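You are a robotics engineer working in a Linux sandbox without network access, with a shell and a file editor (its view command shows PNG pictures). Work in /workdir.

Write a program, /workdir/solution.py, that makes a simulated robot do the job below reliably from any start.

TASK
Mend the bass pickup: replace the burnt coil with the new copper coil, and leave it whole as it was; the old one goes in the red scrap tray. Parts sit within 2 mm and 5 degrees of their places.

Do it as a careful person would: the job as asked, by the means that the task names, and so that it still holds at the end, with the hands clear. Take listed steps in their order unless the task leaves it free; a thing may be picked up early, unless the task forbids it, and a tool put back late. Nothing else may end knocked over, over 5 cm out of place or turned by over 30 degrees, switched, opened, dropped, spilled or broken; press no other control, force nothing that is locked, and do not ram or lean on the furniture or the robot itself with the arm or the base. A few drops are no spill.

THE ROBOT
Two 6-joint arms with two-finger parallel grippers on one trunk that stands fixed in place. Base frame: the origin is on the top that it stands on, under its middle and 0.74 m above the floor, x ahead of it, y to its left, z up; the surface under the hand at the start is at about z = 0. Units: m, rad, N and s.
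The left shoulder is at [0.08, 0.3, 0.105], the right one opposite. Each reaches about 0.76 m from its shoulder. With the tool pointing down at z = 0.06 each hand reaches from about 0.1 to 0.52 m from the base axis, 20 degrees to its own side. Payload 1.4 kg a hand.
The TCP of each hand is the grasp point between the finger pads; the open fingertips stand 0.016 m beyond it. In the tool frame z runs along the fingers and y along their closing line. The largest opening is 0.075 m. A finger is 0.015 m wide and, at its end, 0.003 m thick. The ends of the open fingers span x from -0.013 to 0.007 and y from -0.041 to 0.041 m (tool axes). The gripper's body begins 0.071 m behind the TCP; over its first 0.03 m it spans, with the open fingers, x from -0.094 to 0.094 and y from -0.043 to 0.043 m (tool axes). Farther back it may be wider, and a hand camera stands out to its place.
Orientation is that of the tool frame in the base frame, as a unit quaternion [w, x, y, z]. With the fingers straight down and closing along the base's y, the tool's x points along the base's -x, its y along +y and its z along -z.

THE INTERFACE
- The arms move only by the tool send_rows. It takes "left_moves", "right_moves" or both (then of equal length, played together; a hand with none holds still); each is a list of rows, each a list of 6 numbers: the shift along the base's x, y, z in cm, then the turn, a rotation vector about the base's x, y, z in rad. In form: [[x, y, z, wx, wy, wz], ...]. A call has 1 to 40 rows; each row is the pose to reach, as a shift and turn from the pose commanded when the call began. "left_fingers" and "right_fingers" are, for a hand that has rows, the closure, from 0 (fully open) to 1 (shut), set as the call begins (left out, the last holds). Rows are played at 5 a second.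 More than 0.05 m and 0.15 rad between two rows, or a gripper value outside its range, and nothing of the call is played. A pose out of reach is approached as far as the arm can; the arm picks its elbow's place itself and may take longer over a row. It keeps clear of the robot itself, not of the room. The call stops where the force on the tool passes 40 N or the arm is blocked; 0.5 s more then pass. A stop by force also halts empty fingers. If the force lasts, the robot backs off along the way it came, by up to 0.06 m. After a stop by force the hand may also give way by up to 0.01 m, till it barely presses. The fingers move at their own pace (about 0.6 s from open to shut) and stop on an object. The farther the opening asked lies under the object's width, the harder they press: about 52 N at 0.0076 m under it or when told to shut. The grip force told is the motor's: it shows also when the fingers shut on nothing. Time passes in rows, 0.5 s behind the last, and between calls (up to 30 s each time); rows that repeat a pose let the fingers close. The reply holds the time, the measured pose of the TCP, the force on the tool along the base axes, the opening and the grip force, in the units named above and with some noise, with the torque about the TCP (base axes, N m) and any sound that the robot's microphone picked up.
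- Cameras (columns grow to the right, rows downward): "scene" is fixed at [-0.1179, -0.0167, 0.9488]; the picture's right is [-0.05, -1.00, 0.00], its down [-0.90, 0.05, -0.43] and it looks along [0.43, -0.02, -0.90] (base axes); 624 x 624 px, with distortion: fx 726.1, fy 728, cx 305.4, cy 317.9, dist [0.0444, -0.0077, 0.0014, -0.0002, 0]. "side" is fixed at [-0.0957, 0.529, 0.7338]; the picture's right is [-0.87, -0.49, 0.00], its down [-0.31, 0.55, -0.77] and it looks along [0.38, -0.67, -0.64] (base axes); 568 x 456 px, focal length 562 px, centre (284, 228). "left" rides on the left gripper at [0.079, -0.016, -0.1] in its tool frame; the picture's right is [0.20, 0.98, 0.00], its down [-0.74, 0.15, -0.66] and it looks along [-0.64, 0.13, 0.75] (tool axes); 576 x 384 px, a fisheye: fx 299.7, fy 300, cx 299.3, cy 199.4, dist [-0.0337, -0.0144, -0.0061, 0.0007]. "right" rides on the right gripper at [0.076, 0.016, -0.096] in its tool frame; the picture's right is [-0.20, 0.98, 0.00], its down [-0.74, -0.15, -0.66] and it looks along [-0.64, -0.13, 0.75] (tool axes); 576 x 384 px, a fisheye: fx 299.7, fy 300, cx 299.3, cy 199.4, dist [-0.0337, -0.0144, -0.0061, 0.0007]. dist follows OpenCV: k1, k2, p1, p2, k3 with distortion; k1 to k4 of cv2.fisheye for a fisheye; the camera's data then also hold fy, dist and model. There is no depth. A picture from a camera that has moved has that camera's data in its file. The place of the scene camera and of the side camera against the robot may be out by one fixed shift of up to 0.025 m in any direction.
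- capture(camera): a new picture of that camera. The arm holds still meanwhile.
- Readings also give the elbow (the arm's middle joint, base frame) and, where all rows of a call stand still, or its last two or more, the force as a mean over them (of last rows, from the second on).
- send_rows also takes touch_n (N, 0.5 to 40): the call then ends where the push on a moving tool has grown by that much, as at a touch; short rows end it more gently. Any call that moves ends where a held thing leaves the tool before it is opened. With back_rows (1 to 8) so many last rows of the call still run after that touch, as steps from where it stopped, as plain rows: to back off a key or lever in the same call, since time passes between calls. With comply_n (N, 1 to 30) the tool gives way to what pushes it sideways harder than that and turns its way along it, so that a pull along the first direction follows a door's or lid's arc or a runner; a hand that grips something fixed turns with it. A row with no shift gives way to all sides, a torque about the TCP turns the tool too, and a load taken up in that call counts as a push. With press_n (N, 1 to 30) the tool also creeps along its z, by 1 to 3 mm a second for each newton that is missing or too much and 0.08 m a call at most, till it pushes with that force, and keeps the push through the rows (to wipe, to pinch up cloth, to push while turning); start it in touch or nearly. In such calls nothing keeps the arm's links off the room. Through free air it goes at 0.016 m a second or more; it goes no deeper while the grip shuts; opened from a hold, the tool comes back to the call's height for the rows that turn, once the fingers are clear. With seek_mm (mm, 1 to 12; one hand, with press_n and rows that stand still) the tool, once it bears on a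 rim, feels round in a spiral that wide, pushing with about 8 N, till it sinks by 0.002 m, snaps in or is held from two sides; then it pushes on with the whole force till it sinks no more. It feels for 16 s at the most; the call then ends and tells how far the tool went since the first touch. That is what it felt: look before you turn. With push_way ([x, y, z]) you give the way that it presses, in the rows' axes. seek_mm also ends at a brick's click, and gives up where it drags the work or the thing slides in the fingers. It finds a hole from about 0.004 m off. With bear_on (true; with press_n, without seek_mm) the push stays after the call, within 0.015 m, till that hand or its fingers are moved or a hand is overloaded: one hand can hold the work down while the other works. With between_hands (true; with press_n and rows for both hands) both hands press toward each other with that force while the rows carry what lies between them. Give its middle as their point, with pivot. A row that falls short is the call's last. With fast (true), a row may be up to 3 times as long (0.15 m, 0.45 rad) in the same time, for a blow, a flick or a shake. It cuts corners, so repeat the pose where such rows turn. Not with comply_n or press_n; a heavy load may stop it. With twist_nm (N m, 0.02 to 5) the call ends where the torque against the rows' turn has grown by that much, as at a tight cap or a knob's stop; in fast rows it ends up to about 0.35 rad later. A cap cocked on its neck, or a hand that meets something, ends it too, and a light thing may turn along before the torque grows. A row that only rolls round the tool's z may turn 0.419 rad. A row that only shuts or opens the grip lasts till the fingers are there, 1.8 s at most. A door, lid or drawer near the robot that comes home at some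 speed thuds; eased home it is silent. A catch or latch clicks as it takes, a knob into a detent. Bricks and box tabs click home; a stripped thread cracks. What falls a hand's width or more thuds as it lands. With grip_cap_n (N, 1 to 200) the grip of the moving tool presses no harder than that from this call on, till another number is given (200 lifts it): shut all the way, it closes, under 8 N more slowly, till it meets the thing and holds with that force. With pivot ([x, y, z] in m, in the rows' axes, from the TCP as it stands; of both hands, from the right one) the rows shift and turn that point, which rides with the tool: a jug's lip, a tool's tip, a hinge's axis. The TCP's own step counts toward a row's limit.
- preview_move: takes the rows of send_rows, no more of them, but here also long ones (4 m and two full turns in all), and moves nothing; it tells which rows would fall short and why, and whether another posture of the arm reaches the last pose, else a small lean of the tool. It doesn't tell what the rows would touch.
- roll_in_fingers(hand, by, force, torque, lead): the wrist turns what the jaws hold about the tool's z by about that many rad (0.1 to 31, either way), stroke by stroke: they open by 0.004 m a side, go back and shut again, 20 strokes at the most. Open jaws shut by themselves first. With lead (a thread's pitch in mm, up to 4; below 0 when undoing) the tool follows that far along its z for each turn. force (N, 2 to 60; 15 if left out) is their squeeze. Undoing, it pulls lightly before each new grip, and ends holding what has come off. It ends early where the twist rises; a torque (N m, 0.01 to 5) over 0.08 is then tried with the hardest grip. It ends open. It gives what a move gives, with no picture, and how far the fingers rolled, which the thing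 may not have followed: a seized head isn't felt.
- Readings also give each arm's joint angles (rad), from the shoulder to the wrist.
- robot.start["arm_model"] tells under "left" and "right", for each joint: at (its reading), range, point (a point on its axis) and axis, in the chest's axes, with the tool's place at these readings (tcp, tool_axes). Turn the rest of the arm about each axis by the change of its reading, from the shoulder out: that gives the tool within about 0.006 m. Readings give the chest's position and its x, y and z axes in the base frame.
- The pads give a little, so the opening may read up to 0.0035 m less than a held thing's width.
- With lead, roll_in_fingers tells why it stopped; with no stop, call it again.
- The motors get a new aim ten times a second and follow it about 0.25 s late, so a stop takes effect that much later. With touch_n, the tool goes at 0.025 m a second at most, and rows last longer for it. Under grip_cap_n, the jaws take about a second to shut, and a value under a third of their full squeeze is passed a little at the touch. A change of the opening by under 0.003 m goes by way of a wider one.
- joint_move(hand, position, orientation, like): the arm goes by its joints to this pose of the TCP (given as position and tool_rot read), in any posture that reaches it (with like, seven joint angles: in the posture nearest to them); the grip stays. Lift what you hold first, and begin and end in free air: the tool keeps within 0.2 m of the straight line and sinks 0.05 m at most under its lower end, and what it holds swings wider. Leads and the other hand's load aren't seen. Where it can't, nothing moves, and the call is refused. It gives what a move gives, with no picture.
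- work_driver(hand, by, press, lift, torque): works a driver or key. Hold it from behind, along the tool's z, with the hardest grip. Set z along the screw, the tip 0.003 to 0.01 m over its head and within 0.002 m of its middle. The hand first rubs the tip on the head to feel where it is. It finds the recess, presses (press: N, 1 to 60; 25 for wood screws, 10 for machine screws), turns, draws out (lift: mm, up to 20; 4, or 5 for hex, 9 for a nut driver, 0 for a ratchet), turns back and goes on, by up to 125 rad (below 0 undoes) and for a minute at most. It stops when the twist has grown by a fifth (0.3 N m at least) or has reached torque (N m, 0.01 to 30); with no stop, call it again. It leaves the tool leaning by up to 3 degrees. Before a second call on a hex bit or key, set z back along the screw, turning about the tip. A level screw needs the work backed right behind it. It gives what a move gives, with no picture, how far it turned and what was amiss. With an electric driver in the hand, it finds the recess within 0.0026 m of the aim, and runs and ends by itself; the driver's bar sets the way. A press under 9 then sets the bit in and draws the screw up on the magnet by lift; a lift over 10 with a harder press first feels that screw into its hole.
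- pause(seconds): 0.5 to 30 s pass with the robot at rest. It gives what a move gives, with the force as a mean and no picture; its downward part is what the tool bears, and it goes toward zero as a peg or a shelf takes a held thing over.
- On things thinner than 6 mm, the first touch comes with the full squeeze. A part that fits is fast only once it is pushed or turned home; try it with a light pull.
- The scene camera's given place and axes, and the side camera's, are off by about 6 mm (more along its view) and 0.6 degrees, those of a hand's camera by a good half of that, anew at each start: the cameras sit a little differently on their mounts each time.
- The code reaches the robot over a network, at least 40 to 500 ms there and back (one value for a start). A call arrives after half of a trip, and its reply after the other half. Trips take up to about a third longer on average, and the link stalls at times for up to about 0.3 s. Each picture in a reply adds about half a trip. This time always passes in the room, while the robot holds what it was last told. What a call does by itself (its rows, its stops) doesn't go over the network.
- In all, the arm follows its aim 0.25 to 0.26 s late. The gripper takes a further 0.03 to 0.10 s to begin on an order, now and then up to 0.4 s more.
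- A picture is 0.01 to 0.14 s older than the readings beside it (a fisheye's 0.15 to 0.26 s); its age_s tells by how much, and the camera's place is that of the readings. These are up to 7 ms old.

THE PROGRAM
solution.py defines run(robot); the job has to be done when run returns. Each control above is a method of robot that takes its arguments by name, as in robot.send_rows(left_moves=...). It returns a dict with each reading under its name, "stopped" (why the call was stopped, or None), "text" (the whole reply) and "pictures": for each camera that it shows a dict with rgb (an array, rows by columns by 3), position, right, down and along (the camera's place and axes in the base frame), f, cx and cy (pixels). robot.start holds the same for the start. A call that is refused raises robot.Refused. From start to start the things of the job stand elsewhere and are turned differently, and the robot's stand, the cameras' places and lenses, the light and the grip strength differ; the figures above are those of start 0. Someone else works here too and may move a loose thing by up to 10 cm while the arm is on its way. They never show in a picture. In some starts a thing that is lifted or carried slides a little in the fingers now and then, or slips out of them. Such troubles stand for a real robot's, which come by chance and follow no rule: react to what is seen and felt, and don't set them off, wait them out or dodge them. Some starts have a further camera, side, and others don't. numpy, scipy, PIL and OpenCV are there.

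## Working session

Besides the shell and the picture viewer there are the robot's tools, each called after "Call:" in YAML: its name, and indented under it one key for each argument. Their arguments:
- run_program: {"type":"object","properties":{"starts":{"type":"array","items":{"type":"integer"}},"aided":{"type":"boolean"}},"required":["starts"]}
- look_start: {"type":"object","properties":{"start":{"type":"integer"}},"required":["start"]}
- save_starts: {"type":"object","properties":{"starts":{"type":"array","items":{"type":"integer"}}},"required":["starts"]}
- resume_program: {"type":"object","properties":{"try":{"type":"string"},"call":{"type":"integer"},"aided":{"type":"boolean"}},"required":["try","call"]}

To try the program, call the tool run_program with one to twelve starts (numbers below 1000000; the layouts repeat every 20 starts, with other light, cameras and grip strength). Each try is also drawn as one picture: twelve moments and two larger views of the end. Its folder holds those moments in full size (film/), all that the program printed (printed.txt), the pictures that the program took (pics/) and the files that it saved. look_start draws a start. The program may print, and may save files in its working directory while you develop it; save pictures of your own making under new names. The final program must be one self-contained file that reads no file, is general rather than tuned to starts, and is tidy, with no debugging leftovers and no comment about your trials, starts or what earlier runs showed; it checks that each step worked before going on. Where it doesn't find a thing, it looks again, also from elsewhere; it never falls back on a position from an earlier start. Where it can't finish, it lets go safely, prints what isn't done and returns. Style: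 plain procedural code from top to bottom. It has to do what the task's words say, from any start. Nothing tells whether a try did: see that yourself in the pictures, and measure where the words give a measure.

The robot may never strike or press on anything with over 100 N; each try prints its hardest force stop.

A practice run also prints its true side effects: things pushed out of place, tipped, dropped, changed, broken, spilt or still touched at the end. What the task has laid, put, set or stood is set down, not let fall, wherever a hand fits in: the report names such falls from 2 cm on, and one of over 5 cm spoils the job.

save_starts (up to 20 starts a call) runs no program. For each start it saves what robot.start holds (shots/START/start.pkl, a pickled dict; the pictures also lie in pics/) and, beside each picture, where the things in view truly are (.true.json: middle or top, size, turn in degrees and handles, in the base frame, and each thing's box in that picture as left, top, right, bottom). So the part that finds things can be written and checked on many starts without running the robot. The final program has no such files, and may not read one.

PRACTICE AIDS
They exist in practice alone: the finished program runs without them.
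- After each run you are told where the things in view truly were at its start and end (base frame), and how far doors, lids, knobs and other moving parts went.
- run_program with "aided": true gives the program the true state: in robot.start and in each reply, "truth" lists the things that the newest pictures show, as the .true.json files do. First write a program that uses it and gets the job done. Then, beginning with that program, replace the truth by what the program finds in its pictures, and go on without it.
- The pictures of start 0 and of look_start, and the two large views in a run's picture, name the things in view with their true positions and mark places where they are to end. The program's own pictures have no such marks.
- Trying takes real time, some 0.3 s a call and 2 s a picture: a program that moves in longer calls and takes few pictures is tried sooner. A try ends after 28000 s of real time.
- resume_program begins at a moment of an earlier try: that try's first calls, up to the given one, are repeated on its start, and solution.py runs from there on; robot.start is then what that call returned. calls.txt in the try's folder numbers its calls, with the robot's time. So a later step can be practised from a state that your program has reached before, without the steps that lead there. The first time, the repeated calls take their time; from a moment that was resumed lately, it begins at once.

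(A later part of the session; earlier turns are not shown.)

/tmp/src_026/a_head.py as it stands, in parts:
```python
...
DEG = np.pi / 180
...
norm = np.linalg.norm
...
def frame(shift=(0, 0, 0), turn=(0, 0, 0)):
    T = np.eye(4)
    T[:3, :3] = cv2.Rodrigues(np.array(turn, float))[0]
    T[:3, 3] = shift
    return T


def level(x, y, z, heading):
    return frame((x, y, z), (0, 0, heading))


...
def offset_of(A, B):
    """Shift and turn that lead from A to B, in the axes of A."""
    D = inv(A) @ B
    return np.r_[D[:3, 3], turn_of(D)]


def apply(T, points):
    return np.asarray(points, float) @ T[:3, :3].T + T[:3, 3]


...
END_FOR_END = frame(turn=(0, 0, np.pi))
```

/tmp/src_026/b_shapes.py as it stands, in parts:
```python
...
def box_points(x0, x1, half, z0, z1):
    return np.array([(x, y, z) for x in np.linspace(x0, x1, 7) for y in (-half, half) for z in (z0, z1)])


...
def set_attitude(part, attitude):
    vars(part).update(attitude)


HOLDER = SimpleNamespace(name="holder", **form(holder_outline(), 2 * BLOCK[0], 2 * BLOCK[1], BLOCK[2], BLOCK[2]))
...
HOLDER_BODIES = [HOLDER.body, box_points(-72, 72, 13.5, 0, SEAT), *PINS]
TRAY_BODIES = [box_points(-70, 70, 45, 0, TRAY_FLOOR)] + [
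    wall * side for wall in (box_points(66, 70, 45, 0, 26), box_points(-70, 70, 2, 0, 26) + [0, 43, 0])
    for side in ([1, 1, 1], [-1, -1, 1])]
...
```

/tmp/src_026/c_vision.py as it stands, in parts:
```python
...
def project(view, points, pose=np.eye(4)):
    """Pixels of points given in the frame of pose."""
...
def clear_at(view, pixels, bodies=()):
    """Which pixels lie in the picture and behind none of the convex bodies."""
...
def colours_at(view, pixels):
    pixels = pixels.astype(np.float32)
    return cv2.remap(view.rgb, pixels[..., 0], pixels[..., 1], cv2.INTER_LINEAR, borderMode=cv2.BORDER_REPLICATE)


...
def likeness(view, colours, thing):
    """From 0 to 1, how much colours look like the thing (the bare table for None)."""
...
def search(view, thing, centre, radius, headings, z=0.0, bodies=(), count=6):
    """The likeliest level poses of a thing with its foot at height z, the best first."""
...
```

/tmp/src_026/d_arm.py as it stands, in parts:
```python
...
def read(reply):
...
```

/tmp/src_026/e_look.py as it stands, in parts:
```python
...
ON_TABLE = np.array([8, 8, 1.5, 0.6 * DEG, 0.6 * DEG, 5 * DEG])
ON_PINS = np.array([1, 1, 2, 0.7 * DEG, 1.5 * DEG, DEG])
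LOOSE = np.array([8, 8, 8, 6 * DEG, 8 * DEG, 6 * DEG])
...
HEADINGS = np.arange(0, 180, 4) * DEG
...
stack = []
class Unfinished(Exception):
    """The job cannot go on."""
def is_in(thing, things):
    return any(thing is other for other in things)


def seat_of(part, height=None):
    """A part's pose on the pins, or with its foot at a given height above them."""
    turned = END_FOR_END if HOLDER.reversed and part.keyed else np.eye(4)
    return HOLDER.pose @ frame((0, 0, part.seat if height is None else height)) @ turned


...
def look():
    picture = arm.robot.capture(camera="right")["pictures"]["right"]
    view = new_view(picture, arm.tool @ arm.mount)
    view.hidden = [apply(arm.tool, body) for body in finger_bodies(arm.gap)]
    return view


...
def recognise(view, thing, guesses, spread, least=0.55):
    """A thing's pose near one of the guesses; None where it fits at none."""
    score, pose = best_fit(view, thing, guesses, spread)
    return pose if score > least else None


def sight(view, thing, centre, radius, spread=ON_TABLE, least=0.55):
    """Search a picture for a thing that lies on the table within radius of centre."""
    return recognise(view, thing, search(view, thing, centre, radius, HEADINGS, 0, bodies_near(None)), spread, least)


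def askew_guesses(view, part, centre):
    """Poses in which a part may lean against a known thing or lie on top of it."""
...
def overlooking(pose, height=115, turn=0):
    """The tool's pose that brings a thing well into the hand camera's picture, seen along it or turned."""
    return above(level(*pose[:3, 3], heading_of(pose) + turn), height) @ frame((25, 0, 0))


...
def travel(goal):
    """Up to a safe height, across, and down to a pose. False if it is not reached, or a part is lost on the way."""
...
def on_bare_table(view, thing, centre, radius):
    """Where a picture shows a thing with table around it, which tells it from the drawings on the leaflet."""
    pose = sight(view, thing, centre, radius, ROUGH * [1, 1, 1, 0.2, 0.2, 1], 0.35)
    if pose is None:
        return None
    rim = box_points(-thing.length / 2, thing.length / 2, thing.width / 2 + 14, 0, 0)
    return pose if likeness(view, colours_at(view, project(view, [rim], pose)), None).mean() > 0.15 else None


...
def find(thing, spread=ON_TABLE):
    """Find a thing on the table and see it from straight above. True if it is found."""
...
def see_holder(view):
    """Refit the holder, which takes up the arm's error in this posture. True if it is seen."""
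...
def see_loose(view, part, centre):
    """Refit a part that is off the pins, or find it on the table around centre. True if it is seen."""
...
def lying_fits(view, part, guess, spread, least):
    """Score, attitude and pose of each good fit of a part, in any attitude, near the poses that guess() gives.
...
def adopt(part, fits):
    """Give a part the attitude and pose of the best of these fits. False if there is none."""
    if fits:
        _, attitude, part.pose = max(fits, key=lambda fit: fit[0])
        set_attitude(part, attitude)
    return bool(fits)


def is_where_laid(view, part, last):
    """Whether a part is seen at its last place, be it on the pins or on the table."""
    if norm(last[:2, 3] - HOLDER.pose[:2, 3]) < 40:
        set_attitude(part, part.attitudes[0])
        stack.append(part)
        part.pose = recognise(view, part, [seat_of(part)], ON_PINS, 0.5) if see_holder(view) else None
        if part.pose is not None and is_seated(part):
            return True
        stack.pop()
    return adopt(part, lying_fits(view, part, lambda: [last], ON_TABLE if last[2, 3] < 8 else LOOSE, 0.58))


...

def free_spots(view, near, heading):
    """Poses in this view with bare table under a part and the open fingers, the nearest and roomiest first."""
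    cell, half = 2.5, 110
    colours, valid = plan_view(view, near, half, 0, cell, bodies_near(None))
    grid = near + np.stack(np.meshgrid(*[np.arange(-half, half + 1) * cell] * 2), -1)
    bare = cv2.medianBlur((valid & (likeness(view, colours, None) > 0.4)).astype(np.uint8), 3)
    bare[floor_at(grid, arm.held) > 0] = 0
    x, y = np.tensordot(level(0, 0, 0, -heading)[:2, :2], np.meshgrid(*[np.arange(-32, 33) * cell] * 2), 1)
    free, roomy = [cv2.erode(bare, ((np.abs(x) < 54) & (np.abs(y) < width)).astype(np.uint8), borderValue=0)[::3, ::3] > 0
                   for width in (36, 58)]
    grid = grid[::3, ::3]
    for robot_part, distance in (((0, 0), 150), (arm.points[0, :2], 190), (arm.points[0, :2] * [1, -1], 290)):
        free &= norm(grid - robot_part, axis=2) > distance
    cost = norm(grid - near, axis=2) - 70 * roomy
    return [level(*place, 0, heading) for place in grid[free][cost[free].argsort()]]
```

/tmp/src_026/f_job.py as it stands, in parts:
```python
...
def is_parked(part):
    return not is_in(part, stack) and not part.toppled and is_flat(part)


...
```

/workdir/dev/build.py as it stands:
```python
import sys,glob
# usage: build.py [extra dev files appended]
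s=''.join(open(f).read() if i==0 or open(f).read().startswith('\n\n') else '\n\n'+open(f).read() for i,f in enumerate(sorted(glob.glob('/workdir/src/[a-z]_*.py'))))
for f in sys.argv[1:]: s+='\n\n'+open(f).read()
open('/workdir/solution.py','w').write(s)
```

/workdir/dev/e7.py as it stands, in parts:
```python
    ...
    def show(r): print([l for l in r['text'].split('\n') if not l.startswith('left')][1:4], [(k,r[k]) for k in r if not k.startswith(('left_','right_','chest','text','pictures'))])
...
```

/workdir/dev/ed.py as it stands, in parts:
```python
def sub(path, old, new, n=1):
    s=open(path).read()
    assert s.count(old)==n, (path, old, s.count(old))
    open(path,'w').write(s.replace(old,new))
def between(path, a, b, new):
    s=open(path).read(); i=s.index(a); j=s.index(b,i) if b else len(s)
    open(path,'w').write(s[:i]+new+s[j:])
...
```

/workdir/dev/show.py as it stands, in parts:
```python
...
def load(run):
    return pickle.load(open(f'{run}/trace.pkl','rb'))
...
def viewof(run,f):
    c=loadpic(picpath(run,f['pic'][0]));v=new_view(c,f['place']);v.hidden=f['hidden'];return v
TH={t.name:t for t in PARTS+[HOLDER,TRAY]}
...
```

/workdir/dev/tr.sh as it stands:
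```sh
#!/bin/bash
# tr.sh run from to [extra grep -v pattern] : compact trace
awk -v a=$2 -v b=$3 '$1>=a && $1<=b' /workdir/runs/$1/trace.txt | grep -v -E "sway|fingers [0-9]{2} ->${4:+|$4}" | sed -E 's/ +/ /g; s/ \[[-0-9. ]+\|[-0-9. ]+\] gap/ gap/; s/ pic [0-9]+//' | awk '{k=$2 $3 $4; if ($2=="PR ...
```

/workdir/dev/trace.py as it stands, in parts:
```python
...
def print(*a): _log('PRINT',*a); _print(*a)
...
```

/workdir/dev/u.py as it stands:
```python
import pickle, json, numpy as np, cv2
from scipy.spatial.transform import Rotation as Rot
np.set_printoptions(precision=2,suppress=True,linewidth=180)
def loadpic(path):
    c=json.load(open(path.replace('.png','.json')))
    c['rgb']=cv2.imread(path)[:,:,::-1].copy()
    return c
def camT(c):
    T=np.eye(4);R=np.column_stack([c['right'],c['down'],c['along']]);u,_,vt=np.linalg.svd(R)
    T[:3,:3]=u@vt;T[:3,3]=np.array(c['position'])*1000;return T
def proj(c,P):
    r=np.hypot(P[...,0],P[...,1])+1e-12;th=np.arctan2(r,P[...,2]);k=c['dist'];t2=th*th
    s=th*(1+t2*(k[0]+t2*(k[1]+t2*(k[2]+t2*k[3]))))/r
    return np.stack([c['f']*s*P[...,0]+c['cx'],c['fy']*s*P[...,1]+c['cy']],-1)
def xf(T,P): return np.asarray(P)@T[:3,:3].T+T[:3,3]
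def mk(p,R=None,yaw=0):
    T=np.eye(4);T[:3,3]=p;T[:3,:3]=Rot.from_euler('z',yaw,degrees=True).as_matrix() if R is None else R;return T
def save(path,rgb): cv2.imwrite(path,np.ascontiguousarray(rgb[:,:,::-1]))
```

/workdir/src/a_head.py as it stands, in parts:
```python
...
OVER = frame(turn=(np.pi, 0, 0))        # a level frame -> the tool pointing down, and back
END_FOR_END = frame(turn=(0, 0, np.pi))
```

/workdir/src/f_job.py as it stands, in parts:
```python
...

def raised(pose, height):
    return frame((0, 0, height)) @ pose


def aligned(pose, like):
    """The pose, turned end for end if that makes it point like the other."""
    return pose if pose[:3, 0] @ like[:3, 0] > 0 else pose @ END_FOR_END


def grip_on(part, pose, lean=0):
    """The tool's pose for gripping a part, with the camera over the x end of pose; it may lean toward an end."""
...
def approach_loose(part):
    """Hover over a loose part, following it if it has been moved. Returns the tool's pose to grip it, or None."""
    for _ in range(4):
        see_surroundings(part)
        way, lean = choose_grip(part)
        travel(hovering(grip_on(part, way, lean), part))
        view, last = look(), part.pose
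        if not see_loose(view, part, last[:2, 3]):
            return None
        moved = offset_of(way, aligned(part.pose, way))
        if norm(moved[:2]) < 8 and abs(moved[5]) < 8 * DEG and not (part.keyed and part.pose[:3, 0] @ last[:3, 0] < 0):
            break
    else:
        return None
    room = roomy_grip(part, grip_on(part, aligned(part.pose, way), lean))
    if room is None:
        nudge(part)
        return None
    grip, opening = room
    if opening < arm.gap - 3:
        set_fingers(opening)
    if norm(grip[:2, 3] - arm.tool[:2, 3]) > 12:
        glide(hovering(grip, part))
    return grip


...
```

View /tmp/a.png

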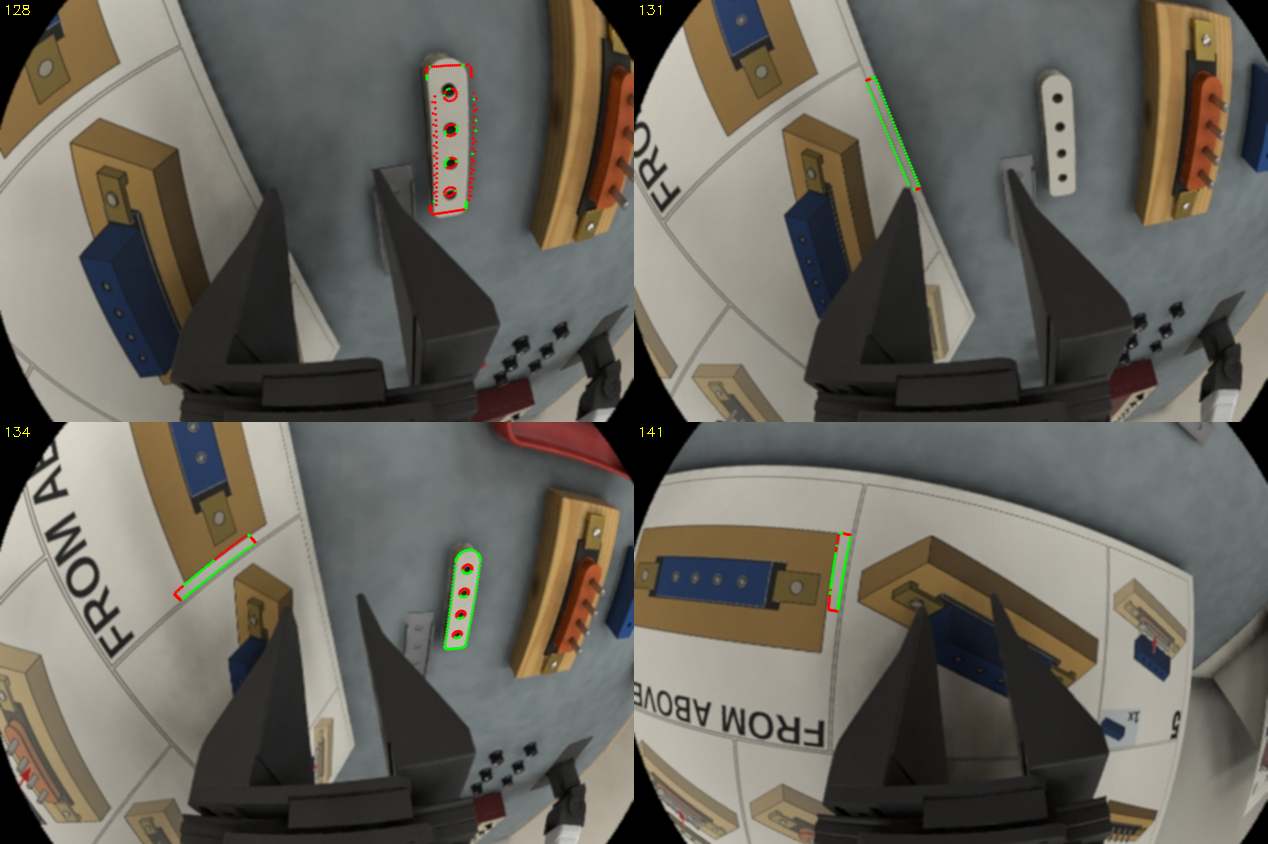

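```bash
cd /workdir && cat dev/nearby_eval.py; cat dev/trace.py; cat dev/lib.py | head -30
```

```text
# offline: is_nearby on logged pictures.  nearby_eval.py pos|neg [k of 2]
import sys
exec(open('/workdir/dev/show.py').read().split("if __name__")[0])
cv2.setNumThreads(1)
KEY={'cover':'cover','white coil':'white','steel screen':'screen','copper coil':'copper','burnt coil':'burnt'}
mode=sys.argv[1]; cases=[]
for run in sorted(glob.glob('/workdir/runs/01[4-9]*')+glob.glob('/workdir/runs/02*')):
    try: F=load(run)
    except Exception: continue
    seen=set(); known={}; per={}
    for f in F:
        for t in f['truth'] or []:
            for n,k in KEY.items():
                if k in t['name'] and 'centre' in t: known[n]=t
        if f['thing'] not in KEY or f['held'] or f['pic'][1]!='right' or f['pic'] in seen or not 88<f['tool'][2,3]<120 or f['holder'] is None: continue
        seen.add(f['pic'])
        here=(f['tool']@frame((-25,0,0)))[:2,3]
        for n,t in known.items():
            c=np.array(t['centre'])*1000; d=norm(c[:2]-here)
            if mode=='pos' and n==f['thing'] and 8<abs(t['tilt']) and d<90 and (n=='cover' or t['tilt']<150):
                key=(n,round(t['tilt']/10),*(c/15).round())
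            elif mode=='neg' and n!=f['thing'] and (d>230 or (n in f['stack'][:-1] and 'cover' in f['stack'])) and n!='burnt coil':
                key=(n,round(here[0]/200))
            else: continue
            if key in per: continue
            per[key]=1; cases.append((run,f,n,t,here,dict(known)))
if mode=='neg': cases=[cases[i] for i in np.random.default_rng(0).permutation(len(cases))[:int(os.environ.get('N',60))]]
if len(sys.argv)>2: cases=cases[int(sys.argv[2])::2]
bf=best_fit
def best_fit(view,thing,guesses,spread):
    r=bf(view,thing,guesses,spread)
    if r[1] is not None: log.append('%d%s:%d'%([a['outline'] is thing.outline for a in thing.attitudes].index(True),'a' if spread is LOOSE else '',r[0]*100))
    return r
for run,f,n,t,here,known in cases:
    part=TH[n]; arm.held=None; HOLDER.pose=f['holder']; HOLDER.reversed=False; TRAY.pose=HOLDER.pose@level(160,15,0,90*DEG)
    stack[:]=[TH[s] for s in f['stack'] if s!=n]
    for p in PARTS:
        set_attitude(p,p.attitudes[0]); k=known.get(p.name)
        p.pose=seat_of(p) if k is None or is_in(p,stack) else level(*np.array(k['centre'][:2])*1000,0,k['yaw']*DEG)
    v=viewof(run,f); log=[]; t0=time.time()
    ok=is_nearby(v,part,here); c=np.array(t['centre'])*1000
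    err=norm(apply(part.pose,(0,0,part.height/2))[:2]-c[:2]) if ok else 0
    att=[a['outline'] is part.outline for a in part.attitudes].index(True)
    verdict=('none' if not ok else 'FALSE' if err>25 else 'ok' if att==(0 if t['tilt']<50 else 1 if t['tilt']<135 else 2) else 'WRONG')
    if mode=='pos' or ok: print(run[14:].replace('start',''),f['pic'][0],n.split()[0],'z%d t%d'%(c[2],t['tilt']),'|',' '.join(log),'|',verdict,'att%d t%.0f e%.0f'%(att,tilt_of(part.pose)/DEG,err) if ok else '','%.0fs'%(time.time()-t0),flush=True)
print(len(cases),'cases')
# ---- development wrapper: logs to trace.txt / trace.pkl
import pickle as _pk, functools as _ft, traceback as _tb
np.set_printoptions(precision=2,suppress=True,linewidth=220)
_T=SimpleNamespace(depth=0,calls=0,lines=[],fits=[],time=0,truth=None,views={},robot=None)
def _log(*a): _T.lines.append(f'{_T.calls:3d} '+' '*_T.depth+' '.join(str(x) for x in a))
def _p(T): return 'None' if T is None else '(%.1f %.1f %.1f h%.1f t%.1f)'%(*T[:3,3],heading_of(T)/DEG,min(tilt_of(T),np.pi-tilt_of(T))/DEG)
def _o(o): return '[%.2f %.2f %.2f | %.1f %.1f %.1f]'%(*o[:3],*(o[3:]/DEG))
def _fmt(x):
    if isinstance(x,SimpleNamespace): return getattr(x,'name','view')
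    if isinstance(x,np.ndarray) and x.shape==(4,4): return _p(x)
    if isinstance(x,float): return '%.1f'%x
    if callable(x): return x.__name__
    return str(x)[:40]
class _Robot:
    def __init__(s,r): s.r=r; s.start=r.start; s.Refused=r.Refused
    def __getattr__(s,n):
        def f(**k):
            _T.calls+=1; r=getattr(s.r,n)(**k)
            if r.get('truth'): _T.truth=r['truth']
            if n=='send_rows':
                _T.time=r['time'];_T.F=r['right_wrist_force']
                if r['stopped']: _log('STOPPED',r['stopped'])
                t=r['text'].lower()
                for w in ('sound','out of reach'):
                    if w in t: _log('TEXT',[l for l in r['text'].split('\n') if w in l.lower()]); break
            if n=='preview_move' and 'fall short' in r['text']: _log('PREVIEW',r['text'][28:130])
            if n=='capture': _T.lastpic=(_T.calls,k['camera'])
            return r
        return f
def _wrap(name,after=None):
    if name not in globals(): return
    f=globals()[name]
    @_ft.wraps(f)
    def g(*a,**k):
        if after is None: _log('>',name,*[_fmt(x) for x in a])
        _T.depth+=after is None
        try: r=f(*a,**k)
        finally: _T.depth-=after is None
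        if after: after(r,*a,**k)
        elif r is not None and not isinstance(r,SimpleNamespace): _log('<',name,_fmt(r))
        return r
    globals()[name]=g
def _tr(thing):
    key={'holder':'cover','scrap tray':'red scrap','white coil':'white','steel screen':'screen'}.get(thing.name,thing.name)
    for t in _T.truth or []:
        if key in t['name'] and thing is not HOLDER and 'centre' in t: return f"true {[round(c*1000) for c in t['centre']]} {t['yaw']} {t['tilt']}"
    return ''
_scores=[]
def _att(t): return [a['outline'] is t.outline for a in t.attitudes].index(True) if hasattr(t,'attitudes') else 0
def _fit(r,view,thing,*a,**k): _scores.append(r[1])
def _col(r,*a,**k): _scores.append(-r-1e-9)
def _rec(r,view,thing,guesses,spread,*a,**k):
    r=r[1] if r[0]>0.3 else None
    sc=[];
    for i,v in enumerate(_scores):
        if v<0: sc.append('/'.join('%d'%(abs(x)*100) for x in _scores[max(0,i-(2 if thing.keyed else 1)):i+1]))
    _scores.clear()
    extra=''
    if r is not None and thing is not HOLDER and HOLDER.pose is not None and norm(r[:2,3]-HOLDER.pose[:2,3])<15:
        o=offset_of(HOLDER.pose,r if (inv(HOLDER.pose)@r)[0,0]>0 else r@END_FOR_END);extra='rel'+_o(o)
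    if r is not None and thing is arm.held: extra+=' grip'+_o(offset_of(OVER,inv(arm.tool)@(r if (inv(arm.tool)@r)[0,0]>0 else r@END_FOR_END)))
    _log('see',thing.name+'*'*_att(thing),'pic',view.pic[0],_p(r),' '.join(sorted(sc,key=lambda s:-max(map(int,s.split('/')[:-1]))*int(s.split('/')[-1]))[:3]),extra,_tr(thing))
    _T.fits.append(dict(pic=view.pic,thing=thing.name,toppled=_att(thing),pose=r,guesses=list(guesses)[:3],spread=spread,place=view.place,hidden=view.hidden,bodies=bodies_near(thing,r if thing is HOLDER else None),tool=arm.tool,joints=arm.joints,gap=arm.gap,held=arm.held and arm.held.name,stack=[p.name for p in stack],holder=HOLDER.pose,truth=_T.truth))
def _nv(r,*a): r.pic=_T.lastpic
def _sw(r,poses,*a,**k): _log('sway',_o(offset_of(poses[-1]@OVER,arm.tool@OVER)),'F',_T.F)
def _gl(r,goal,*a,**k): _log('move',_p(goal),_o(offset_of(goal@OVER,arm.tool@OVER)),'gap %.1f t %.0f'%(arm.gap,_T.time))
_wrap('fit_pose',_fit);_wrap('colour_share',_col);_wrap('best_fit',_rec);_wrap('new_view',_nv);_wrap('sway',_sw);_wrap('glide',_gl);_wrap('travel',_gl)
_wrap('lower_to',lambda r,*a,**k: r or _log('BLOCKED'))
_wrap('set_fingers',lambda r,o:_log('fingers %.0f -> %.1f'%(o,arm.gap)))
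_wrap('fit_mount',lambda r,*a:_log('mount',r[0][:3,3],'%.2f'%r[1]))
for _n in 'calibrate find take set_down park line_up slide_down fit choose_grip scrap locate bring withdraw stand_up roll_upright nudge top_direction'.split(): _wrap(_n)
_print=print
def print(*a): _log('PRINT',*a); _print(*a)
_run=run
def run(robot):
    try: _run(_Robot(robot))
    except Exception: _log(_tb.format_exc()); _print(_tb.format_exc()[-600:])
    _log('offsets',arm.offsets*1000,'play',arm.play*1000,'mount',arm.mount[:3,3])
    open('trace.txt','w').write('\n'.join(_T.lines)+'\n'); _pk.dump(_T.fits,open('trace.pkl','wb'))
import sys, pickle, json, glob, time
sys.path.insert(0,'/workdir/dev')
exec(''.join(open(f).read() for f in sorted(glob.glob('/workdir/src/[a-z]_*.py'))))
from u import loadpic, save
np.set_printoptions(precision=2,suppress=True,linewidth=200)
def overlay(view,items,crop=None,sc=2.5,text=''):
    crop=crop or (0,0,*view.size)
    im=cv2.resize(view.rgb[crop[1]:crop[3],crop[0]:crop[2]].clip(0,255).astype(np.uint8),None,fx=sc,fy=sc,interpolation=cv2.INTER_CUBIC)
    for thing,pose,bodies in items:
        f=measure_edges(view,thing,pose,bodies,1.5)
        if f is None: continue
        uv=project(view,f[0],pose);miss=((uv-f[1])*f[2]).sum(1)
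        for p,m,w in zip(uv,miss,f[3]):
            cv2.circle(im,tuple((((p-crop[:2]+.5)*sc-.5)*16).round().astype(int)),12,(0,255,0) if abs(m)<.7 and w>.1 else (255,0,0),-1,cv2.LINE_AA,4)
    cv2.putText(im,text,(3,14),0,.45,(255,255,0))
    return im
def sheet(ims,cols,out='/tmp/a.png'):
    ims=list(ims)
    while len(ims)%cols: ims.append(ims[0]*0)
    save(out,np.vstack([np.hstack(ims[i:i+cols]) for i in range(0,len(ims),cols)]))
```

```bash
cd /workdir && cat > dev/margins.py <<'EOF'
import re,glob,collections,numpy as np
M=collections.defaultdict(list)
for run in sorted(glob.glob('/workdir/runs/018*')+glob.glob('/workdir/runs/022*')+glob.glob('/workdir/runs/026*')):
    for l in open(run+'/trace.txt'):
        m=re.match(r'\s*(\d+)\s+see (copper|white) coil pic \d+ \((\S+) (\S+) (\S+) h(\S+) t(\S+)\) ?(\d+/\d+/\d+)?(.*)true \[(.*)\] (\S+) (\d+)',l)
        if not m: continue
        h,yaw=float(m[6]),float(m[11]); ok=np.cos(np.radians(h-yaw))>0
        ctx='held' if 'grip' in m[9] else 'pins' if 'rel' in m[9] else 'table'
        if m[8]:
            a,b,_=map(int,m[8].split('/')); mg=abs(a-b)*(1 if ok else -1)
        else: mg=99 if ok else -99
        M[m[2],ctx].append((mg,run[14:],m[1]))
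for k,v in sorted(M.items()):
    x=np.array([a[0] for a in v]); print(k,len(x),np.percentile(x,[0,1,5,25,50]),[a for a in sorted(v)[:6] if a[0]<5])
EOF
python3 dev/margins.py
```

```text
('copper', 'held') 266 [-99.  99.  99.  99.  99.] [(-99, '018_start23', '117')]
('copper', 'pins') 42 [-5.   -4.18 -2.95  3.75 11.  ] [(-5, '022_start66', '118'), (-3, '018_start20', '142'), (-3, '022_start66', '115'), (-2, '022_start60', '147'), (-2, '026_start79', '114'), (0, '018_start20', '139')]
('copper', 'table') 177 [-3.  1.  7. 11. 13.] [(-3, '022_start71', '120'), (1, '022_start61', '105'), (1, '022_start71', '100'), (3, '026_start76', '91'), (4, '022_start64', '21')]
('white', 'held') 250 [99. 99. 99. 99. 99.] []
('white', 'pins') 68 [10.   10.67 11.   13.   15.  ] []
('white', 'table') 172 [-9.   -0.58  3.65 13.   15.  ] [(-9, '022_start66', '89'), (-2, '026_start68', '88'), (0, '022_start67', '92'), (0, '026_start68', '93'), (1, '018_start22', '88'), (1, '018_start48', '88')]
```

```bash
cd /workdir && python3 - <<'EOF'
import json,glob
for s in (0,8,17):
    for f in glob.glob(f'shots/{s}/pics/*scene*.true.json'):
        d=json.load(open(f)); L=d if isinstance(d,list) else d.get('things',d)
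        for t in L:
            if 'leaflet' in t['name']: print(s,t)
EOF
ls start0/pics; W=170 dev/tr.sh 018_start23 112 120
```

```text
8 {'name': 'pickup leaflet', 'centre': [0.597, -0.178, 0.133], 'size': [0.42, 0.193, 0.265], 'yaw': -96.0, 'tilt': 0, 'foot_top_z': [0.0, 0.265], 'box': [146, 77, 402, 294]}
8 {'name': 'amplifier leaflet', 'centre': [0.633, 0.4, 0.133], 'size': [0.42, 0.193, 0.265], 'yaw': -90.0, 'tilt': 0, 'foot_top_z': [0.0, 0.265], 'box': [-15, 167, 121, 343]}
000_left.json
000_left.png
000_right.json
000_right.png
000_scene.json
000_scene.png
000_side.json
000_side.png
116 < slide_down True
117 see holder (325.3 -163.0 0.2 h-91.1 t0.1) 96/100 
117 see copper coil (325.9 -162.3 25.8 h-91.3 t1.0) rel[-0.63 0.55 25.63 | 0.6 0.9 -0.2] grip[0.04 0.19 -18.22 | -0.1 -0.1 0.2] true [319, -165, 33] -90.0 0
117 see copper coil (326.3 -160.4 25.1 h88.9 t3.3) rel[-2.50 0.91 24.87 | 0.6 3.3 0.0] grip[-1.82 0.52 -19.01 | -0.2 2.3 0.4] true [319, -165, 33] -90.0 0
120 move (325.5 -162.1 70.0 h-91.5 t1.3) gap 40.9 t 268
120 > locate copper coil
```

View /workdir/start0/pics/000_side.png

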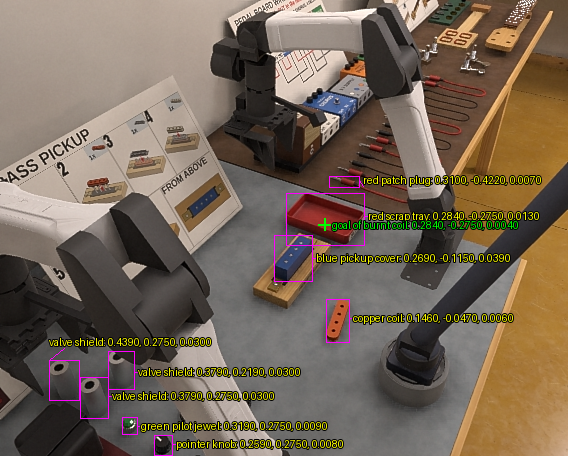

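```bash
cd /workdir && cat > dev/ring_eval.py <<'EOF'
import sys,collections
exec(open('/workdir/dev/show.py').read().split("if __name__")[0])
cv2.setNumThreads(1)
KEY={'cover':'cover','white coil':'white','steel screen':'screen','copper coil':'copper','burnt coil':'burnt'}
def share(view,thing,pose,bodies):
    rim = np.vstack([box_points(-thing.length / 2, thing.length / 2, thing.width / 2 + y, 0, 0) for y in (12, 24)])
    pixels = project(view, [rim], pose)
    seen = clear_at(view, pixels, [apply(pose, thing.body), *bodies])
    L=likeness(view, colours_at(view, pixels), None)[seen]
    return (float(L.mean()) if seen.any() else 1.0), int(seen.sum())
R=[]
for run in sorted(glob.glob('/workdir/runs/01[6-9]*')+glob.glob('/workdir/runs/02*')):
    try: F=load(run)
    except Exception: continue
    known={}; tray=None; views={}
    for f in F:
        for t in f['truth'] or []:
            for n,k in KEY.items():
                if k in t['name'] and 'centre' in t: known[n]=t
        if f['thing']=='scrap tray' and f['pose'] is not None: tray=f['pose']
        n=f['thing']
        if n not in KEY or f['pose'] is None or n==f['held'] or n in f['stack'] or tray is None or n not in known: continue
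        part=TH[n]; set_attitude(part,part.attitudes[f['toppled']])
        c=np.array(known[n]['centre'])*1000; d=apply(f['pose'],(0,0,part.height/2))-c; d[2]=0
        true=norm(d)<35
        if not true: d*=0
        bodies=[apply(f['holder'],b) for b in HOLDER_BODIES]+[apply(tray,b) for b in TRAY_BODIES]
        for m,k in known.items():
            if m!=n and m!=f['held']: bodies.append(apply(level(*(np.array(k['centre'])*1000+d-[0,0,TH[m].attitudes[0]['height']/2]),k['yaw']*DEG),TH[m].attitudes[0]['body']))
        try:
            if f['pic'] not in views: views={f['pic']:viewof(run,f)}
        except Exception: continue
        s,cnt=share(views[f['pic']],part,f['pose'],bodies)
        R.append((true,f['pic'][1],part.sideways,round(s,2),cnt,n.split()[0],run[14:].replace('start',''),f['pic'][0],f['pose'][:3,3].round()))
pickle.dump(R,open('/tmp/ring.pkl','wb'))
EOF
time python3 dev/ring_eval.py; python3 - <<'EOF'
import pickle,numpy as np
R=pickle.load(open('/tmp/ring.pkl','rb'))
for true in (True,False):
  for cam in ('right','scene'):
    for side in (False,True):
        X=sorted([r for r in R if r[:3]==(true,cam,side)],key=lambda r:r[3]*(1 if true else -1))
        if X:
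            print(true,cam,'side' if side else 'upright',len(X),np.percentile([r[3] for r in X],[0,1,5,25,50,75,100]).round(2))
            for r in X[:8]: print('     ',*r[3:])
EOF
```

```text
True right upright 1559 [0.   0.57 0.76 0.97 1.   1.   1.  ]
      0.0 2 copper 016_27 187 [ 215. -128.   -1.]
      0.16 10 copper 016_27 175 [ 204. -128.   -0.]
      0.27 14 copper 016_27 171 [ 205. -130.    0.]
      0.33 12 steel 016_21 196 [ 322. -123.   -2.]
      0.35 22 copper 016_27 199 [ 202. -105.    1.]
      0.43 14 steel 016_21 196 [ 325. -123.   -1.]
      0.43 32 cover 017_43 141 [ 162. -152.    0.]
      0.45 30 cover 017_43 134 [ 162. -152.    1.]
True right side 565 [0.   0.5  0.7  0.89 0.98 1.   1.  ]
      0.0 22 copper 016_27 183 [ 213. -139.   -0.]
      0.0 4 copper 017_31 116 [ 255. -107.    0.]
      0.12 26 copper 016_27 171 [ 202. -136.    0.]
      0.48 30 copper 016_27 195 [ 206. -121.    0.]
      0.49 28 copper 016_26 158 [ 266. -203.   -0.]
      0.5 26 copper 016_38 126 [ 314. -137.   -0.]
      0.5 36 copper 017_43 116 [ 137. -163.   -1.]
      0.5 40 copper 017_43 130 [ 137. -162.   -2.]
True scene upright 73 [0. 0. 0. 1. 1. 1. 1.]
      0.0 14 burnt 019_32 88 [321. -99.  18.]
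      0.0 14 burnt 019_32 92 [321. -99.  19.]
      0.0 14 burnt 019_32 96 [321. -99.  18.]
      0.0 14 burnt 019_32 100 [321. -99.  19.]
      0.0 14 burnt 019_32 104 [321. -99.  17.]
      0.0 14 burnt 019_32 108 [321. -99.  18.]
      0.0 14 burnt 019_32 112 [321. -99.  18.]
      0.84 56 copper 020_41 19 [ 152. -110.    3.]
True scene side 8 [1. 1. 1. 1. 1. 1. 1.]
      1.0 0 burnt 019_32 113 [318. -94.  -5.]
      1.0 0 burnt 019_32 117 [318. -94.  -4.]
      1.0 0 burnt 019_32 121 [317. -94.  -2.]
      1.0 0 burnt 019_32 125 [317. -93.  -2.]
      1.0 0 burnt 019_32 129 [317. -93.  -0.]
      1.0 0 burnt 019_32 133 [317. -94.  -3.]
      1.0 0 burnt 019_32 137 [318. -94.  -4.]
      1.0 40 steel 019_41 230 [197. -98. -10.]
False right upright 63 [0.05 0.27 0.46 0.8  1.   1.   1.  ]
      1.0 34 steel 017_25 202 [ 387. -108.    3.]
      1.0 34 steel 017_25 224 [ 388. -108.    0.]
      1.0 34 steel 017_25 236 [387. -89.   1.]
      1.0 38 steel 017_25 236 [ 385. -112.    4.]
      1.0 36 steel 017_25 249 [ 388. -108.    0.]
      1.0 28 steel 017_25 249 [ 387. -109.    2.]
      1.0 40 steel 017_25 256 [ 382. -112.    5.]
      1.0 42 steel 017_25 265 [ 388. -107.    1.]
False right side 95 [0.   0.23 0.33 0.64 0.85 1.   1.  ]
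      1.0 26 steel 016_21 131 [ 223. -159.   -0.]
      1.0 28 steel 016_21 354 [ 299. -134.    0.]
      1.0 14 steel 016_26 245 [ 370. -142.   -0.]
      1.0 16 steel 016_26 262 [ 370. -131.   -0.]
      1.0 24 steel 016_34 169 [ 229. -148.    0.]
      1.0 4 steel 016_34 183 [ 317. -139.   -0.]
      1.0 26 steel 016_43 136 [ 286. -187.    0.]
      1.0 22 steel 017_21 258 [ 223. -160.    1.]
False scene upright 10 [0.   0.01 0.05 0.24 0.52 1.   1.  ]
      1.0 56 copper 016_43 21 [ 136. -204.  -15.]
      1.0 56 copper 017_43 21 [ 136. -204.  -15.]
      1.0 56 steel 019_41 203 [161. -28.  12.]
      1.0 56 copper 020_46 21 [ 223. -117.   -2.]
      0.54 56 steel 019_41 215 [ 482. -286.   -2.]
      0.51 56 steel 019_41 208 [ 479. -319.    3.]
      0.39 56 steel 019_41 226 [265. 154.  -7.]
      0.19 56 steel 019_41 220 [ 546. -348.   -7.]
real	0m22.887s
user	0m21.010s
sys	0m0.776s
```

```bash
cd /workdir && python3 - <<'EOF'
import pickle,numpy as np
R=pickle.load(open('/tmp/ring.pkl','rb'))
for r in R:
    if r[6]=='026_77' and not r[0]: print(r)
print()
for r in R:
    if r[0] and r[1]=='right' and r[3]<0.7 and (r[6][:3] in ('018','022','026') or r[5]=='steel'): print(*r[2:])
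EOF
```

```text
(np.False_, 'right', True, 0.63, 50, 'steel', '026_77', 131, array([467.,  -8.,  -1.]))
(np.False_, 'right', True, 0.83, 40, 'steel', '026_77', 131, array([ 462., -150.,    7.]))
(np.False_, 'right', True, 0.33, 56, 'steel', '026_77', 134, array([ 538., -174.,   -0.]))
(np.False_, 'right', True, 0.44, 56, 'steel', '026_77', 141, array([ 583., -220.,    0.]))
(np.False_, 'right', True, 0.24, 52, 'steel', '026_77', 151, array([ 625., -223.,    1.]))
(np.False_, 'right', True, 0.0, 18, 'steel', '026_77', 153, array([ 629., -309.,    1.]))
(np.False_, 'right', True, 0.94, 56, 'steel', '026_77', 156, array([ 521., -191.,   -1.]))
(np.False_, 'right', True, 0.98, 56, 'steel', '026_77', 156, array([ 519., -220.,   -9.]))

False 0.55 18 steel 016_21 131 [ 325. -123.   -1.]
False 0.43 14 steel 016_21 196 [ 325. -123.   -1.]
False 0.33 12 steel 016_21 196 [ 322. -123.   -2.]
True 0.69 40 steel 016_21 249 [ 309. -211.   -3.]
True 0.69 38 steel 016_21 264 [ 309. -212.   -3.]
False 0.56 16 steel 016_26 237 [ 395. -185.   -2.]
False 0.62 20 steel 016_26 249 [ 395. -190.   -2.]
True 0.64 30 steel 016_26 255 [ 400. -233.   -2.]
False 0.54 12 steel 016_43 148 [ 373. -150.   -0.]
False 0.58 14 steel 016_43 164 [ 374. -151.   -1.]
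False 0.57 14 steel 016_43 172 [ 373. -150.   -0.]
False 0.64 14 steel 016_43 176 [ 374. -151.   -1.]
False 0.61 14 steel 016_43 184 [ 373. -150.   -0.]
False 0.67 12 steel 016_43 196 [ 373. -150.   -0.]
False 0.66 14 steel 016_43 208 [ 373. -150.   -0.]
False 0.62 14 steel 016_43 220 [ 373. -150.   -0.]
False 0.66 14 steel 016_43 224 [ 374. -151.   -0.]
False 0.54 14 steel 016_43 232 [ 373. -150.   -0.]
False 0.55 14 steel 016_43 244 [ 373. -150.   -0.]
False 0.68 14 steel 016_43 248 [ 374. -151.   -1.]
False 0.64 14 steel 016_43 256 [ 373. -150.   -0.]
False 0.6 14 steel 016_43 268 [ 373. -150.   -0.]
False 0.69 24 steel 017_21 340 [ 335. -125.   -2.]
True 0.68 2 steel 017_25 256 [ 290. -124.    3.]
True 0.67 22 steel 017_25 331 [ 321. -151.    8.]
True 0.62 42 steel 019_36 405 [186. -39.   7.]
False 0.68 36 steel 019_37 190 [ 198. -109.   -1.]
True 0.52 4 steel 019_41 412 [ 260. -115.   19.]
False 0.61 46 cover 026_59 40 [ 425. -155.   -2.]
True 0.62 48 cover 026_59 40 [ 426. -150.   -5.]
False 0.6 44 cover 026_59 40 [ 424. -156.    1.]
False 0.58 50 cover 026_59 178 [ 424. -154.   -1.]
```

```bash
cd /workdir && python3 - <<'EOF'
exec(open('dev/ed.py').read())
# move raised/aligned to the pose helpers
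sub(F, '''def raised(pose, height):
    return frame((0, 0, height)) @ pose


def aligned(pose, like):
    """The pose, turned end for end if that makes it point like the other."""
    return pose if pose[:3, 0] @ like[:3, 0] > 0 else pose @ END_FOR_END


''', '')
sub(A, '''END_FOR_END = frame(turn=(0, 0, np.pi))
''', '''END_FOR_END = frame(turn=(0, 0, np.pi))


def raised(pose, height):
    return frame((0, 0, height)) @ pose


def aligned(pose, like):
    """The pose, turned end for end if that makes it point like the other."""
    return pose if pose[:3, 0] @ like[:3, 0] > 0 else pose @ END_FOR_END
''')
sub(E, '''    if pose is None:
        pose = sight(view, part, centre, 110, least=0.57)''', '''    if pose is None and not part.sideways:
        pose = sight(view, part, centre, 110, least=0.57)''')
between(E, 'def is_where_laid(', 'def free_spots(', '''def is_certain(fits):
    return any(score > 0.65 and not attitude["sideways"] for score, attitude, _ in fits)


def nearby_fits(view, part, centre):
    """The good fits of a part around a place, flat on the table or askew."""
    fits = lying_fits(view, part, lambda: search(view, part, centre, 110, HEADINGS), ON_TABLE, 0.56)
    if not is_certain(fits):
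        askew = lying_fits(view, part, lambda: askew_guesses(view, part, centre), LOOSE, 0.54)
        fits += [(0.9 * score, *rest) for score, *rest in askew]
    return fits


def is_seated(part):
    miss = offset_of(seat_of(part), aligned(part.pose, seat_of(part)))
    return norm(miss[:2]) < 2 and abs(miss[2]) < 1.8 and norm(miss[3:]) < 2.5 * DEG


def is_where_laid(view, part, last):
    """Whether a part is seen at its last place, be it on the pins or on the table."""
    if norm(last[:2, 3] - HOLDER.pose[:2, 3]) < 40:
        set_attitude(part, part.attitudes[0])
        stack.append(part)
        seen = recognise(view, part, [seat_of(part)], ON_PINS, 0.5) if see_holder(view) else None
        if seen is not None:
            part.pose = aligned(seen, last)
            if is_seated(part):
                return True
        stack.pop()
    return adopt(part, lying_fits(view, part, lambda: [last], ON_TABLE if last[2, 3] < 8 else LOOSE, 0.58))


def locate(part):
    """With the hand empty, see where and how a part lies now: near its last place, or anywhere."""
    last, fits = part.pose, []
    if is_in(part, stack):
        stack.pop()
    if is_where_laid(look(), part, last):
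        return
    for turn in (0, 50, -50):
        travel(overlooking(last, 95, turn * DEG))
        view = look()
        if is_where_laid(view, part, last):
            return
        fits += nearby_fits(view, part, last[:2, 3])
        if is_certain(fits):
            break
    if adopt(part, fits):
        return
    for attitude in part.attitudes:
        set_attitude(part, attitude)
        if find(part):
            return
    raise Unfinished(f"the {part.name} was not found")


''')
sub(F, '''        if not see_loose(view, part, last[:2, 3]):
            return None
''', '''        if not see_loose(view, part, last[:2, 3]):
            if is_parked(part):
                find(part)
            return None
''')
EOF
sed -n '/^def is_certain/,/^def free_spots/p' src/e_look.py | tail -20; grep -n "def is_seated" src/*.py; cat dev/mkresume.py; cat dev/resume.py | head -30
```

```text
    if is_where_laid(look(), part, last):
        return
    for turn in (0, 50, -50):
        travel(overlooking(last, 95, turn * DEG))
        view = look()
        if is_where_laid(view, part, last):
            return
        fits += nearby_fits(view, part, last[:2, 3])
        if is_certain(fits):
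            break
    if adopt(part, fits):
        return
    for attitude in part.attitudes:
        set_attitude(part, attitude)
        if find(part):
            return
    raise Unfinished(f"the {part.name} was not found")


def free_spots(view, near, heading):
src/e_look.py:341:def is_seated(part):
# mkresume.py run call partname [goal] -> dev/resume.py : wrapper that restores the program's state at that call
import sys,pickle,base64,re,numpy as np
run,call,name=sys.argv[1],int(sys.argv[2]),sys.argv[3]; goal=sys.argv[4] if len(sys.argv)>4 else 'park,is_parked'
F=[f for f in pickle.load(open(f'/workdir/runs/{run}/trace.pkl','rb')) if f['pic'][0]<=call and f['pic'][1]=='right']
s=pickle.load(open('/workdir/shots/%s/start.pkl'%run.split('start')[1],'rb'))
last=open(f'/workdir/runs/{run}/trace.txt').read().strip().split('\n')[-1]
off,play,_=[[float(x)/1000 for x in g.split()] for g in re.findall(r'\[([^\]]*)\]',last)]
f=F[-1]; poses={}
for g in F:
    if g['pose'] is not None and not g['toppled'] and g['pose'][2,3]<12: poses[g['thing']]=g['pose'].tolist()
st=dict(model={'right':s['arm_model']['right']},chest=list(s['chest position']),off=off,play=play,mount=(np.linalg.inv(f['tool'])@f['place']).tolist(),holder=f['holder'].tolist(),poses=poses,stack=[n for n in f['stack'] if n!=name])
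open('/workdir/dev/resume.py','w').write(f"""
_ST={st!r}
def _run(robot):
    robot.start=dict(robot.start); robot.start['arm_model']=_ST['model']; robot.start['chest position']=_ST['chest']
    start_arm(robot); arm.offsets=np.array(_ST['off']); arm.play=np.array(_ST['play']); arm.mount=np.array(_ST['mount']); arm.held=None
    read(robot.start); send([arm.joints])
    HOLDER.pose=np.array(_ST['holder']); HOLDER.reversed=False; HOLDER.known=True
    stack[:]=[p for n in _ST['stack'] for p in PARTS if p.name==n]
    for p in PARTS+[TRAY]: p.pose=seat_of(p) if is_in(p,stack) or p.name not in _ST['poses'] else np.array(_ST['poses'][p.name])
    part=[p for p in PARTS if p.name=={name!r}][0]
    origin=part.pose; part.pose=level(*arm.tool[:2,3],0,heading_of(arm.tool))
    set_fingers(part.width+20); locate(part); bring(part,{goal}); print('done')
""")

_ST={'model': {'right': {'at': [0.00942, 0.45448, 0.0, 1.28456, 1.42367, 1.55614, 0.01641], 'range': [[-2.58309, 3.01942], [-1.53589, 2.05949], [0.0, 0.0], [0.03491, 3.05433], [-1.53589, 1.53589], [0.03491, 3.10669], [-2.05949, 2.05949]], 'point': [[0.06, -0.3, -0.0409], [0.08, -0.2998, 0.0], [0.08, -0.2998, 0.0], [0.1959, -0.2987, 0.2372], [0.4475, -0.2963, 0.2554], [0.4854, -0.296, 0.1806], [0.4452, -0.2959, 0.1461]], 'axis': [[0.0, 0.0, 1.0], [-0.0094, 1.0, 0.0], [0.0, 0.0, 0.0], [-0.0094, 1.0, 0.0], [-0.0094, 1.0, 0.0], [-0.9997, -0.0094, 0.021], [-0.0212, 0.0145, -0.9997]], 'slides': [False, False, False, False, False, False, False], 'tcp': [0.3984, -0.2937, 0.0161], 'tool_axes': [[-0.9998, 0.007, 0.0213], [0.0073, 0.9999, 0.0143], [-0.0212, 0.0145, -0.9997]]}}, 'chest': [-0.0001, -0.0002, 0.105], 'off': [0.0, 0.00316, 0.008199999999999999, 0.03526, -0.00125, 0.01645], 'play': [0.00478, 0.02577, 0.01097, 0.00939, 0.012320000000000001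, 0.01278], 'mount': [[-0.20097620042344946, -0.7377661470066649, -0.6444452491828099, 79.85401720355233], [0.979595628482014, -0.15202366733345407, -0.13145801318069542, 18.899166728168552], [-0.0009856582989195874, -0.6577156808997541, 0.7532656314848635, -99.38500837124681], [0.0, 0.0, 0.0, 1.0]], 'holder': [[-0.005913019868481271, 0.9999817869945127, -0.001209080351043108, 309.6617769147811], [-0.9999779159102593, -0.005916656559237515, -0.0030266924081290073, -164.98493929728897], [-0.003033790996153247, 0.0011911567572590934, 0.9999946886147805, 0.1727030348257283], [0.0, 0.0, 0.0, 1.0]], 'poses': {'holder': [[-0.005913019868481271, 0.9999817869945127, -0.001209080351043108, 309.6617769147811], [-0.9999779159102593, -0.005916656559237515, -0.0030266924081290073, -164.98493929728897], [-0.003033790996153247, 0.0011911567572590934, 0.9999946886147805, 0.1727030348257283], [0.0, 0.0, 0.0, 1.0]], 'scrap tray': [[0.9999975907919427, 0.002105382134892962, 0.0006211089887826731, 320.9372035505037], [-0.0021054980025234944, 0.9999977661470028, 0.0001859547423156293, -324.9905720075399], [-0.0006207160955241031, -0.00018726203804714215, 0.9999997898222068, -0.466315423291096], [0.0, 0.0, 0.0, 1.0]], 'copper coil': [[-0.3793267108660692, 0.9252521742529208, -0.0044340121528210616, 138.53627465415022], [-0.9252273417121198, -0.3793497720224552, -0.006936614075715354, -75.00834245759852], [-0.008100158754826527, 0.001471226275385493, 0.9999661108864608, -0.6204574948435976], [0.0, 0.0, 0.0, 1.0]], 'cover': [[-0.00397486974315772, 0.9999623556110114, 0.007712831607314753, 205.40108953391916], [-0.999991579470245, -0.003982620430975895, 0.0009898096319107435, -166.89136481304837], [0.0010204896518719432, -0.007708832296829515, 0.9999697657956914, -0.389370257351033], [0.0, 0.0,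 0.0, 1.0]], 'white coil': [[-0.017311848893250083, 0.9998442794930573, -0.0034229596706651048, 417.6072685891492], [-0.9998482505090158, -0.017305061424120912, 0.0020026989706834193, -161.81978057033888], [0.0019431525820313602, 0.0034571106602363007, 0.9999921362410432, -1.528251680625932], [0.0, 0.0, 0.0, 1.0]], 'steel screen': [[0.02093674633498232, -0.9997803575759553, 0.0009430048772111533, 341.27532749989643], [0.9997779221962783, 0.0209344127123425, -0.002420052330424526, -145.2700564176248], [0.0023997795309751275, 0.0009934634785186492, 0.9999966270385716, 0.3369161078197356], [0.0, 0.0, 0.0, 1.0]]}, 'stack': ['burnt coil']}
def _run(robot):
    robot.start=dict(robot.start); robot.start['arm_model']=_ST['model']; robot.start['chest position']=_ST['chest']
    start_arm(robot); arm.offsets=np.array(_ST['off']); arm.play=np.array(_ST['play']); arm.mount=np.array(_ST['mount']); arm.held=None
    read(robot.start); send([arm.joints])
    HOLDER.pose=np.array(_ST['holder']); HOLDER.reversed=False; HOLDER.known=True
    stack[:]=[p for n in _ST['stack'] for p in PARTS if p.name==n]
    for p in PARTS+[TRAY]: p.pose=seat_of(p) if is_in(p,stack) or p.name not in _ST['poses'] else np.array(_ST['poses'][p.name])
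    part=[p for p in PARTS if p.name=='steel screen'][0]
    origin=part.pose; part.pose=level(*arm.tool[:2,3],0,heading_of(arm.tool))
    set_fingers(part.width+20); locate(part); bring(part,park,is_parked); print('done')
```

```bash
cd /workdir && python3 dev/build.py dev/trace.py && python3 -m pyflakes solution.py | head; cat dev/inject.py dev/plan.py
```

```text
# dev only: own drops to test recoveries. _PLAN(robot) -> {part name: [travel number with that part, place, turn, error of the noted place]}
_travel0=travel
_DROPS={}
def _drop(part,rel,turn,err):
    """carry the held part to a pose relative to the holder and open the fingers"""
    ends=END_FOR_END if arm.grip[0,0]<0 else np.eye(4)
    goal=HOLDER.pose@frame(rel)@frame(turn=(0,0,turn[2]*DEG))@frame(turn=(turn[0]*DEG,0,0))@ends
    _log('INJECT',part.name,np.round(rel),np.round(turn))
    _travel0(goal@inv(arm.grip))
    p=held_pose()
    set_fingers(60); glide(raised(arm.tool,25)); set_fingers(0)
    part.pose,arm.held=level(*(p[:3,3]+[*err,0]),heading_of(p)),None
def travel(goal):
    d=_DROPS.get(arm.held.name) if arm.held is not None and not arm.held.toppled else None
    if d:
        d[0]-=1
        if d[0]==0: _drop(arm.held,*d[1:]); return False
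    return _travel0(goal)
_run1=run
def run(robot):
    _DROPS.update(_PLAN(robot))
    _run1(robot)

def _PLAN(robot):
    rng=np.random.default_rng(int(robot.start['pictures']['scene']['rgb'][::40,::40].sum()))
    plan={}
    for name in rng.permutation(['cover','white coil','steel screen','copper coil','burnt coil'])[:2]:
        y=rng.choice([-1,1])*rng.uniform(30,110)
        plan[name]=[1 if name in('copper coil','burnt coil') else rng.integers(1,3),(rng.uniform(-40,40),y,np.clip(84-abs(y),42,59)),(rng.uniform(-35,35),0,rng.uniform(-15,15)),rng.uniform(-60,60,2)]
    return plan
python3.13: No module named pyflakes
```

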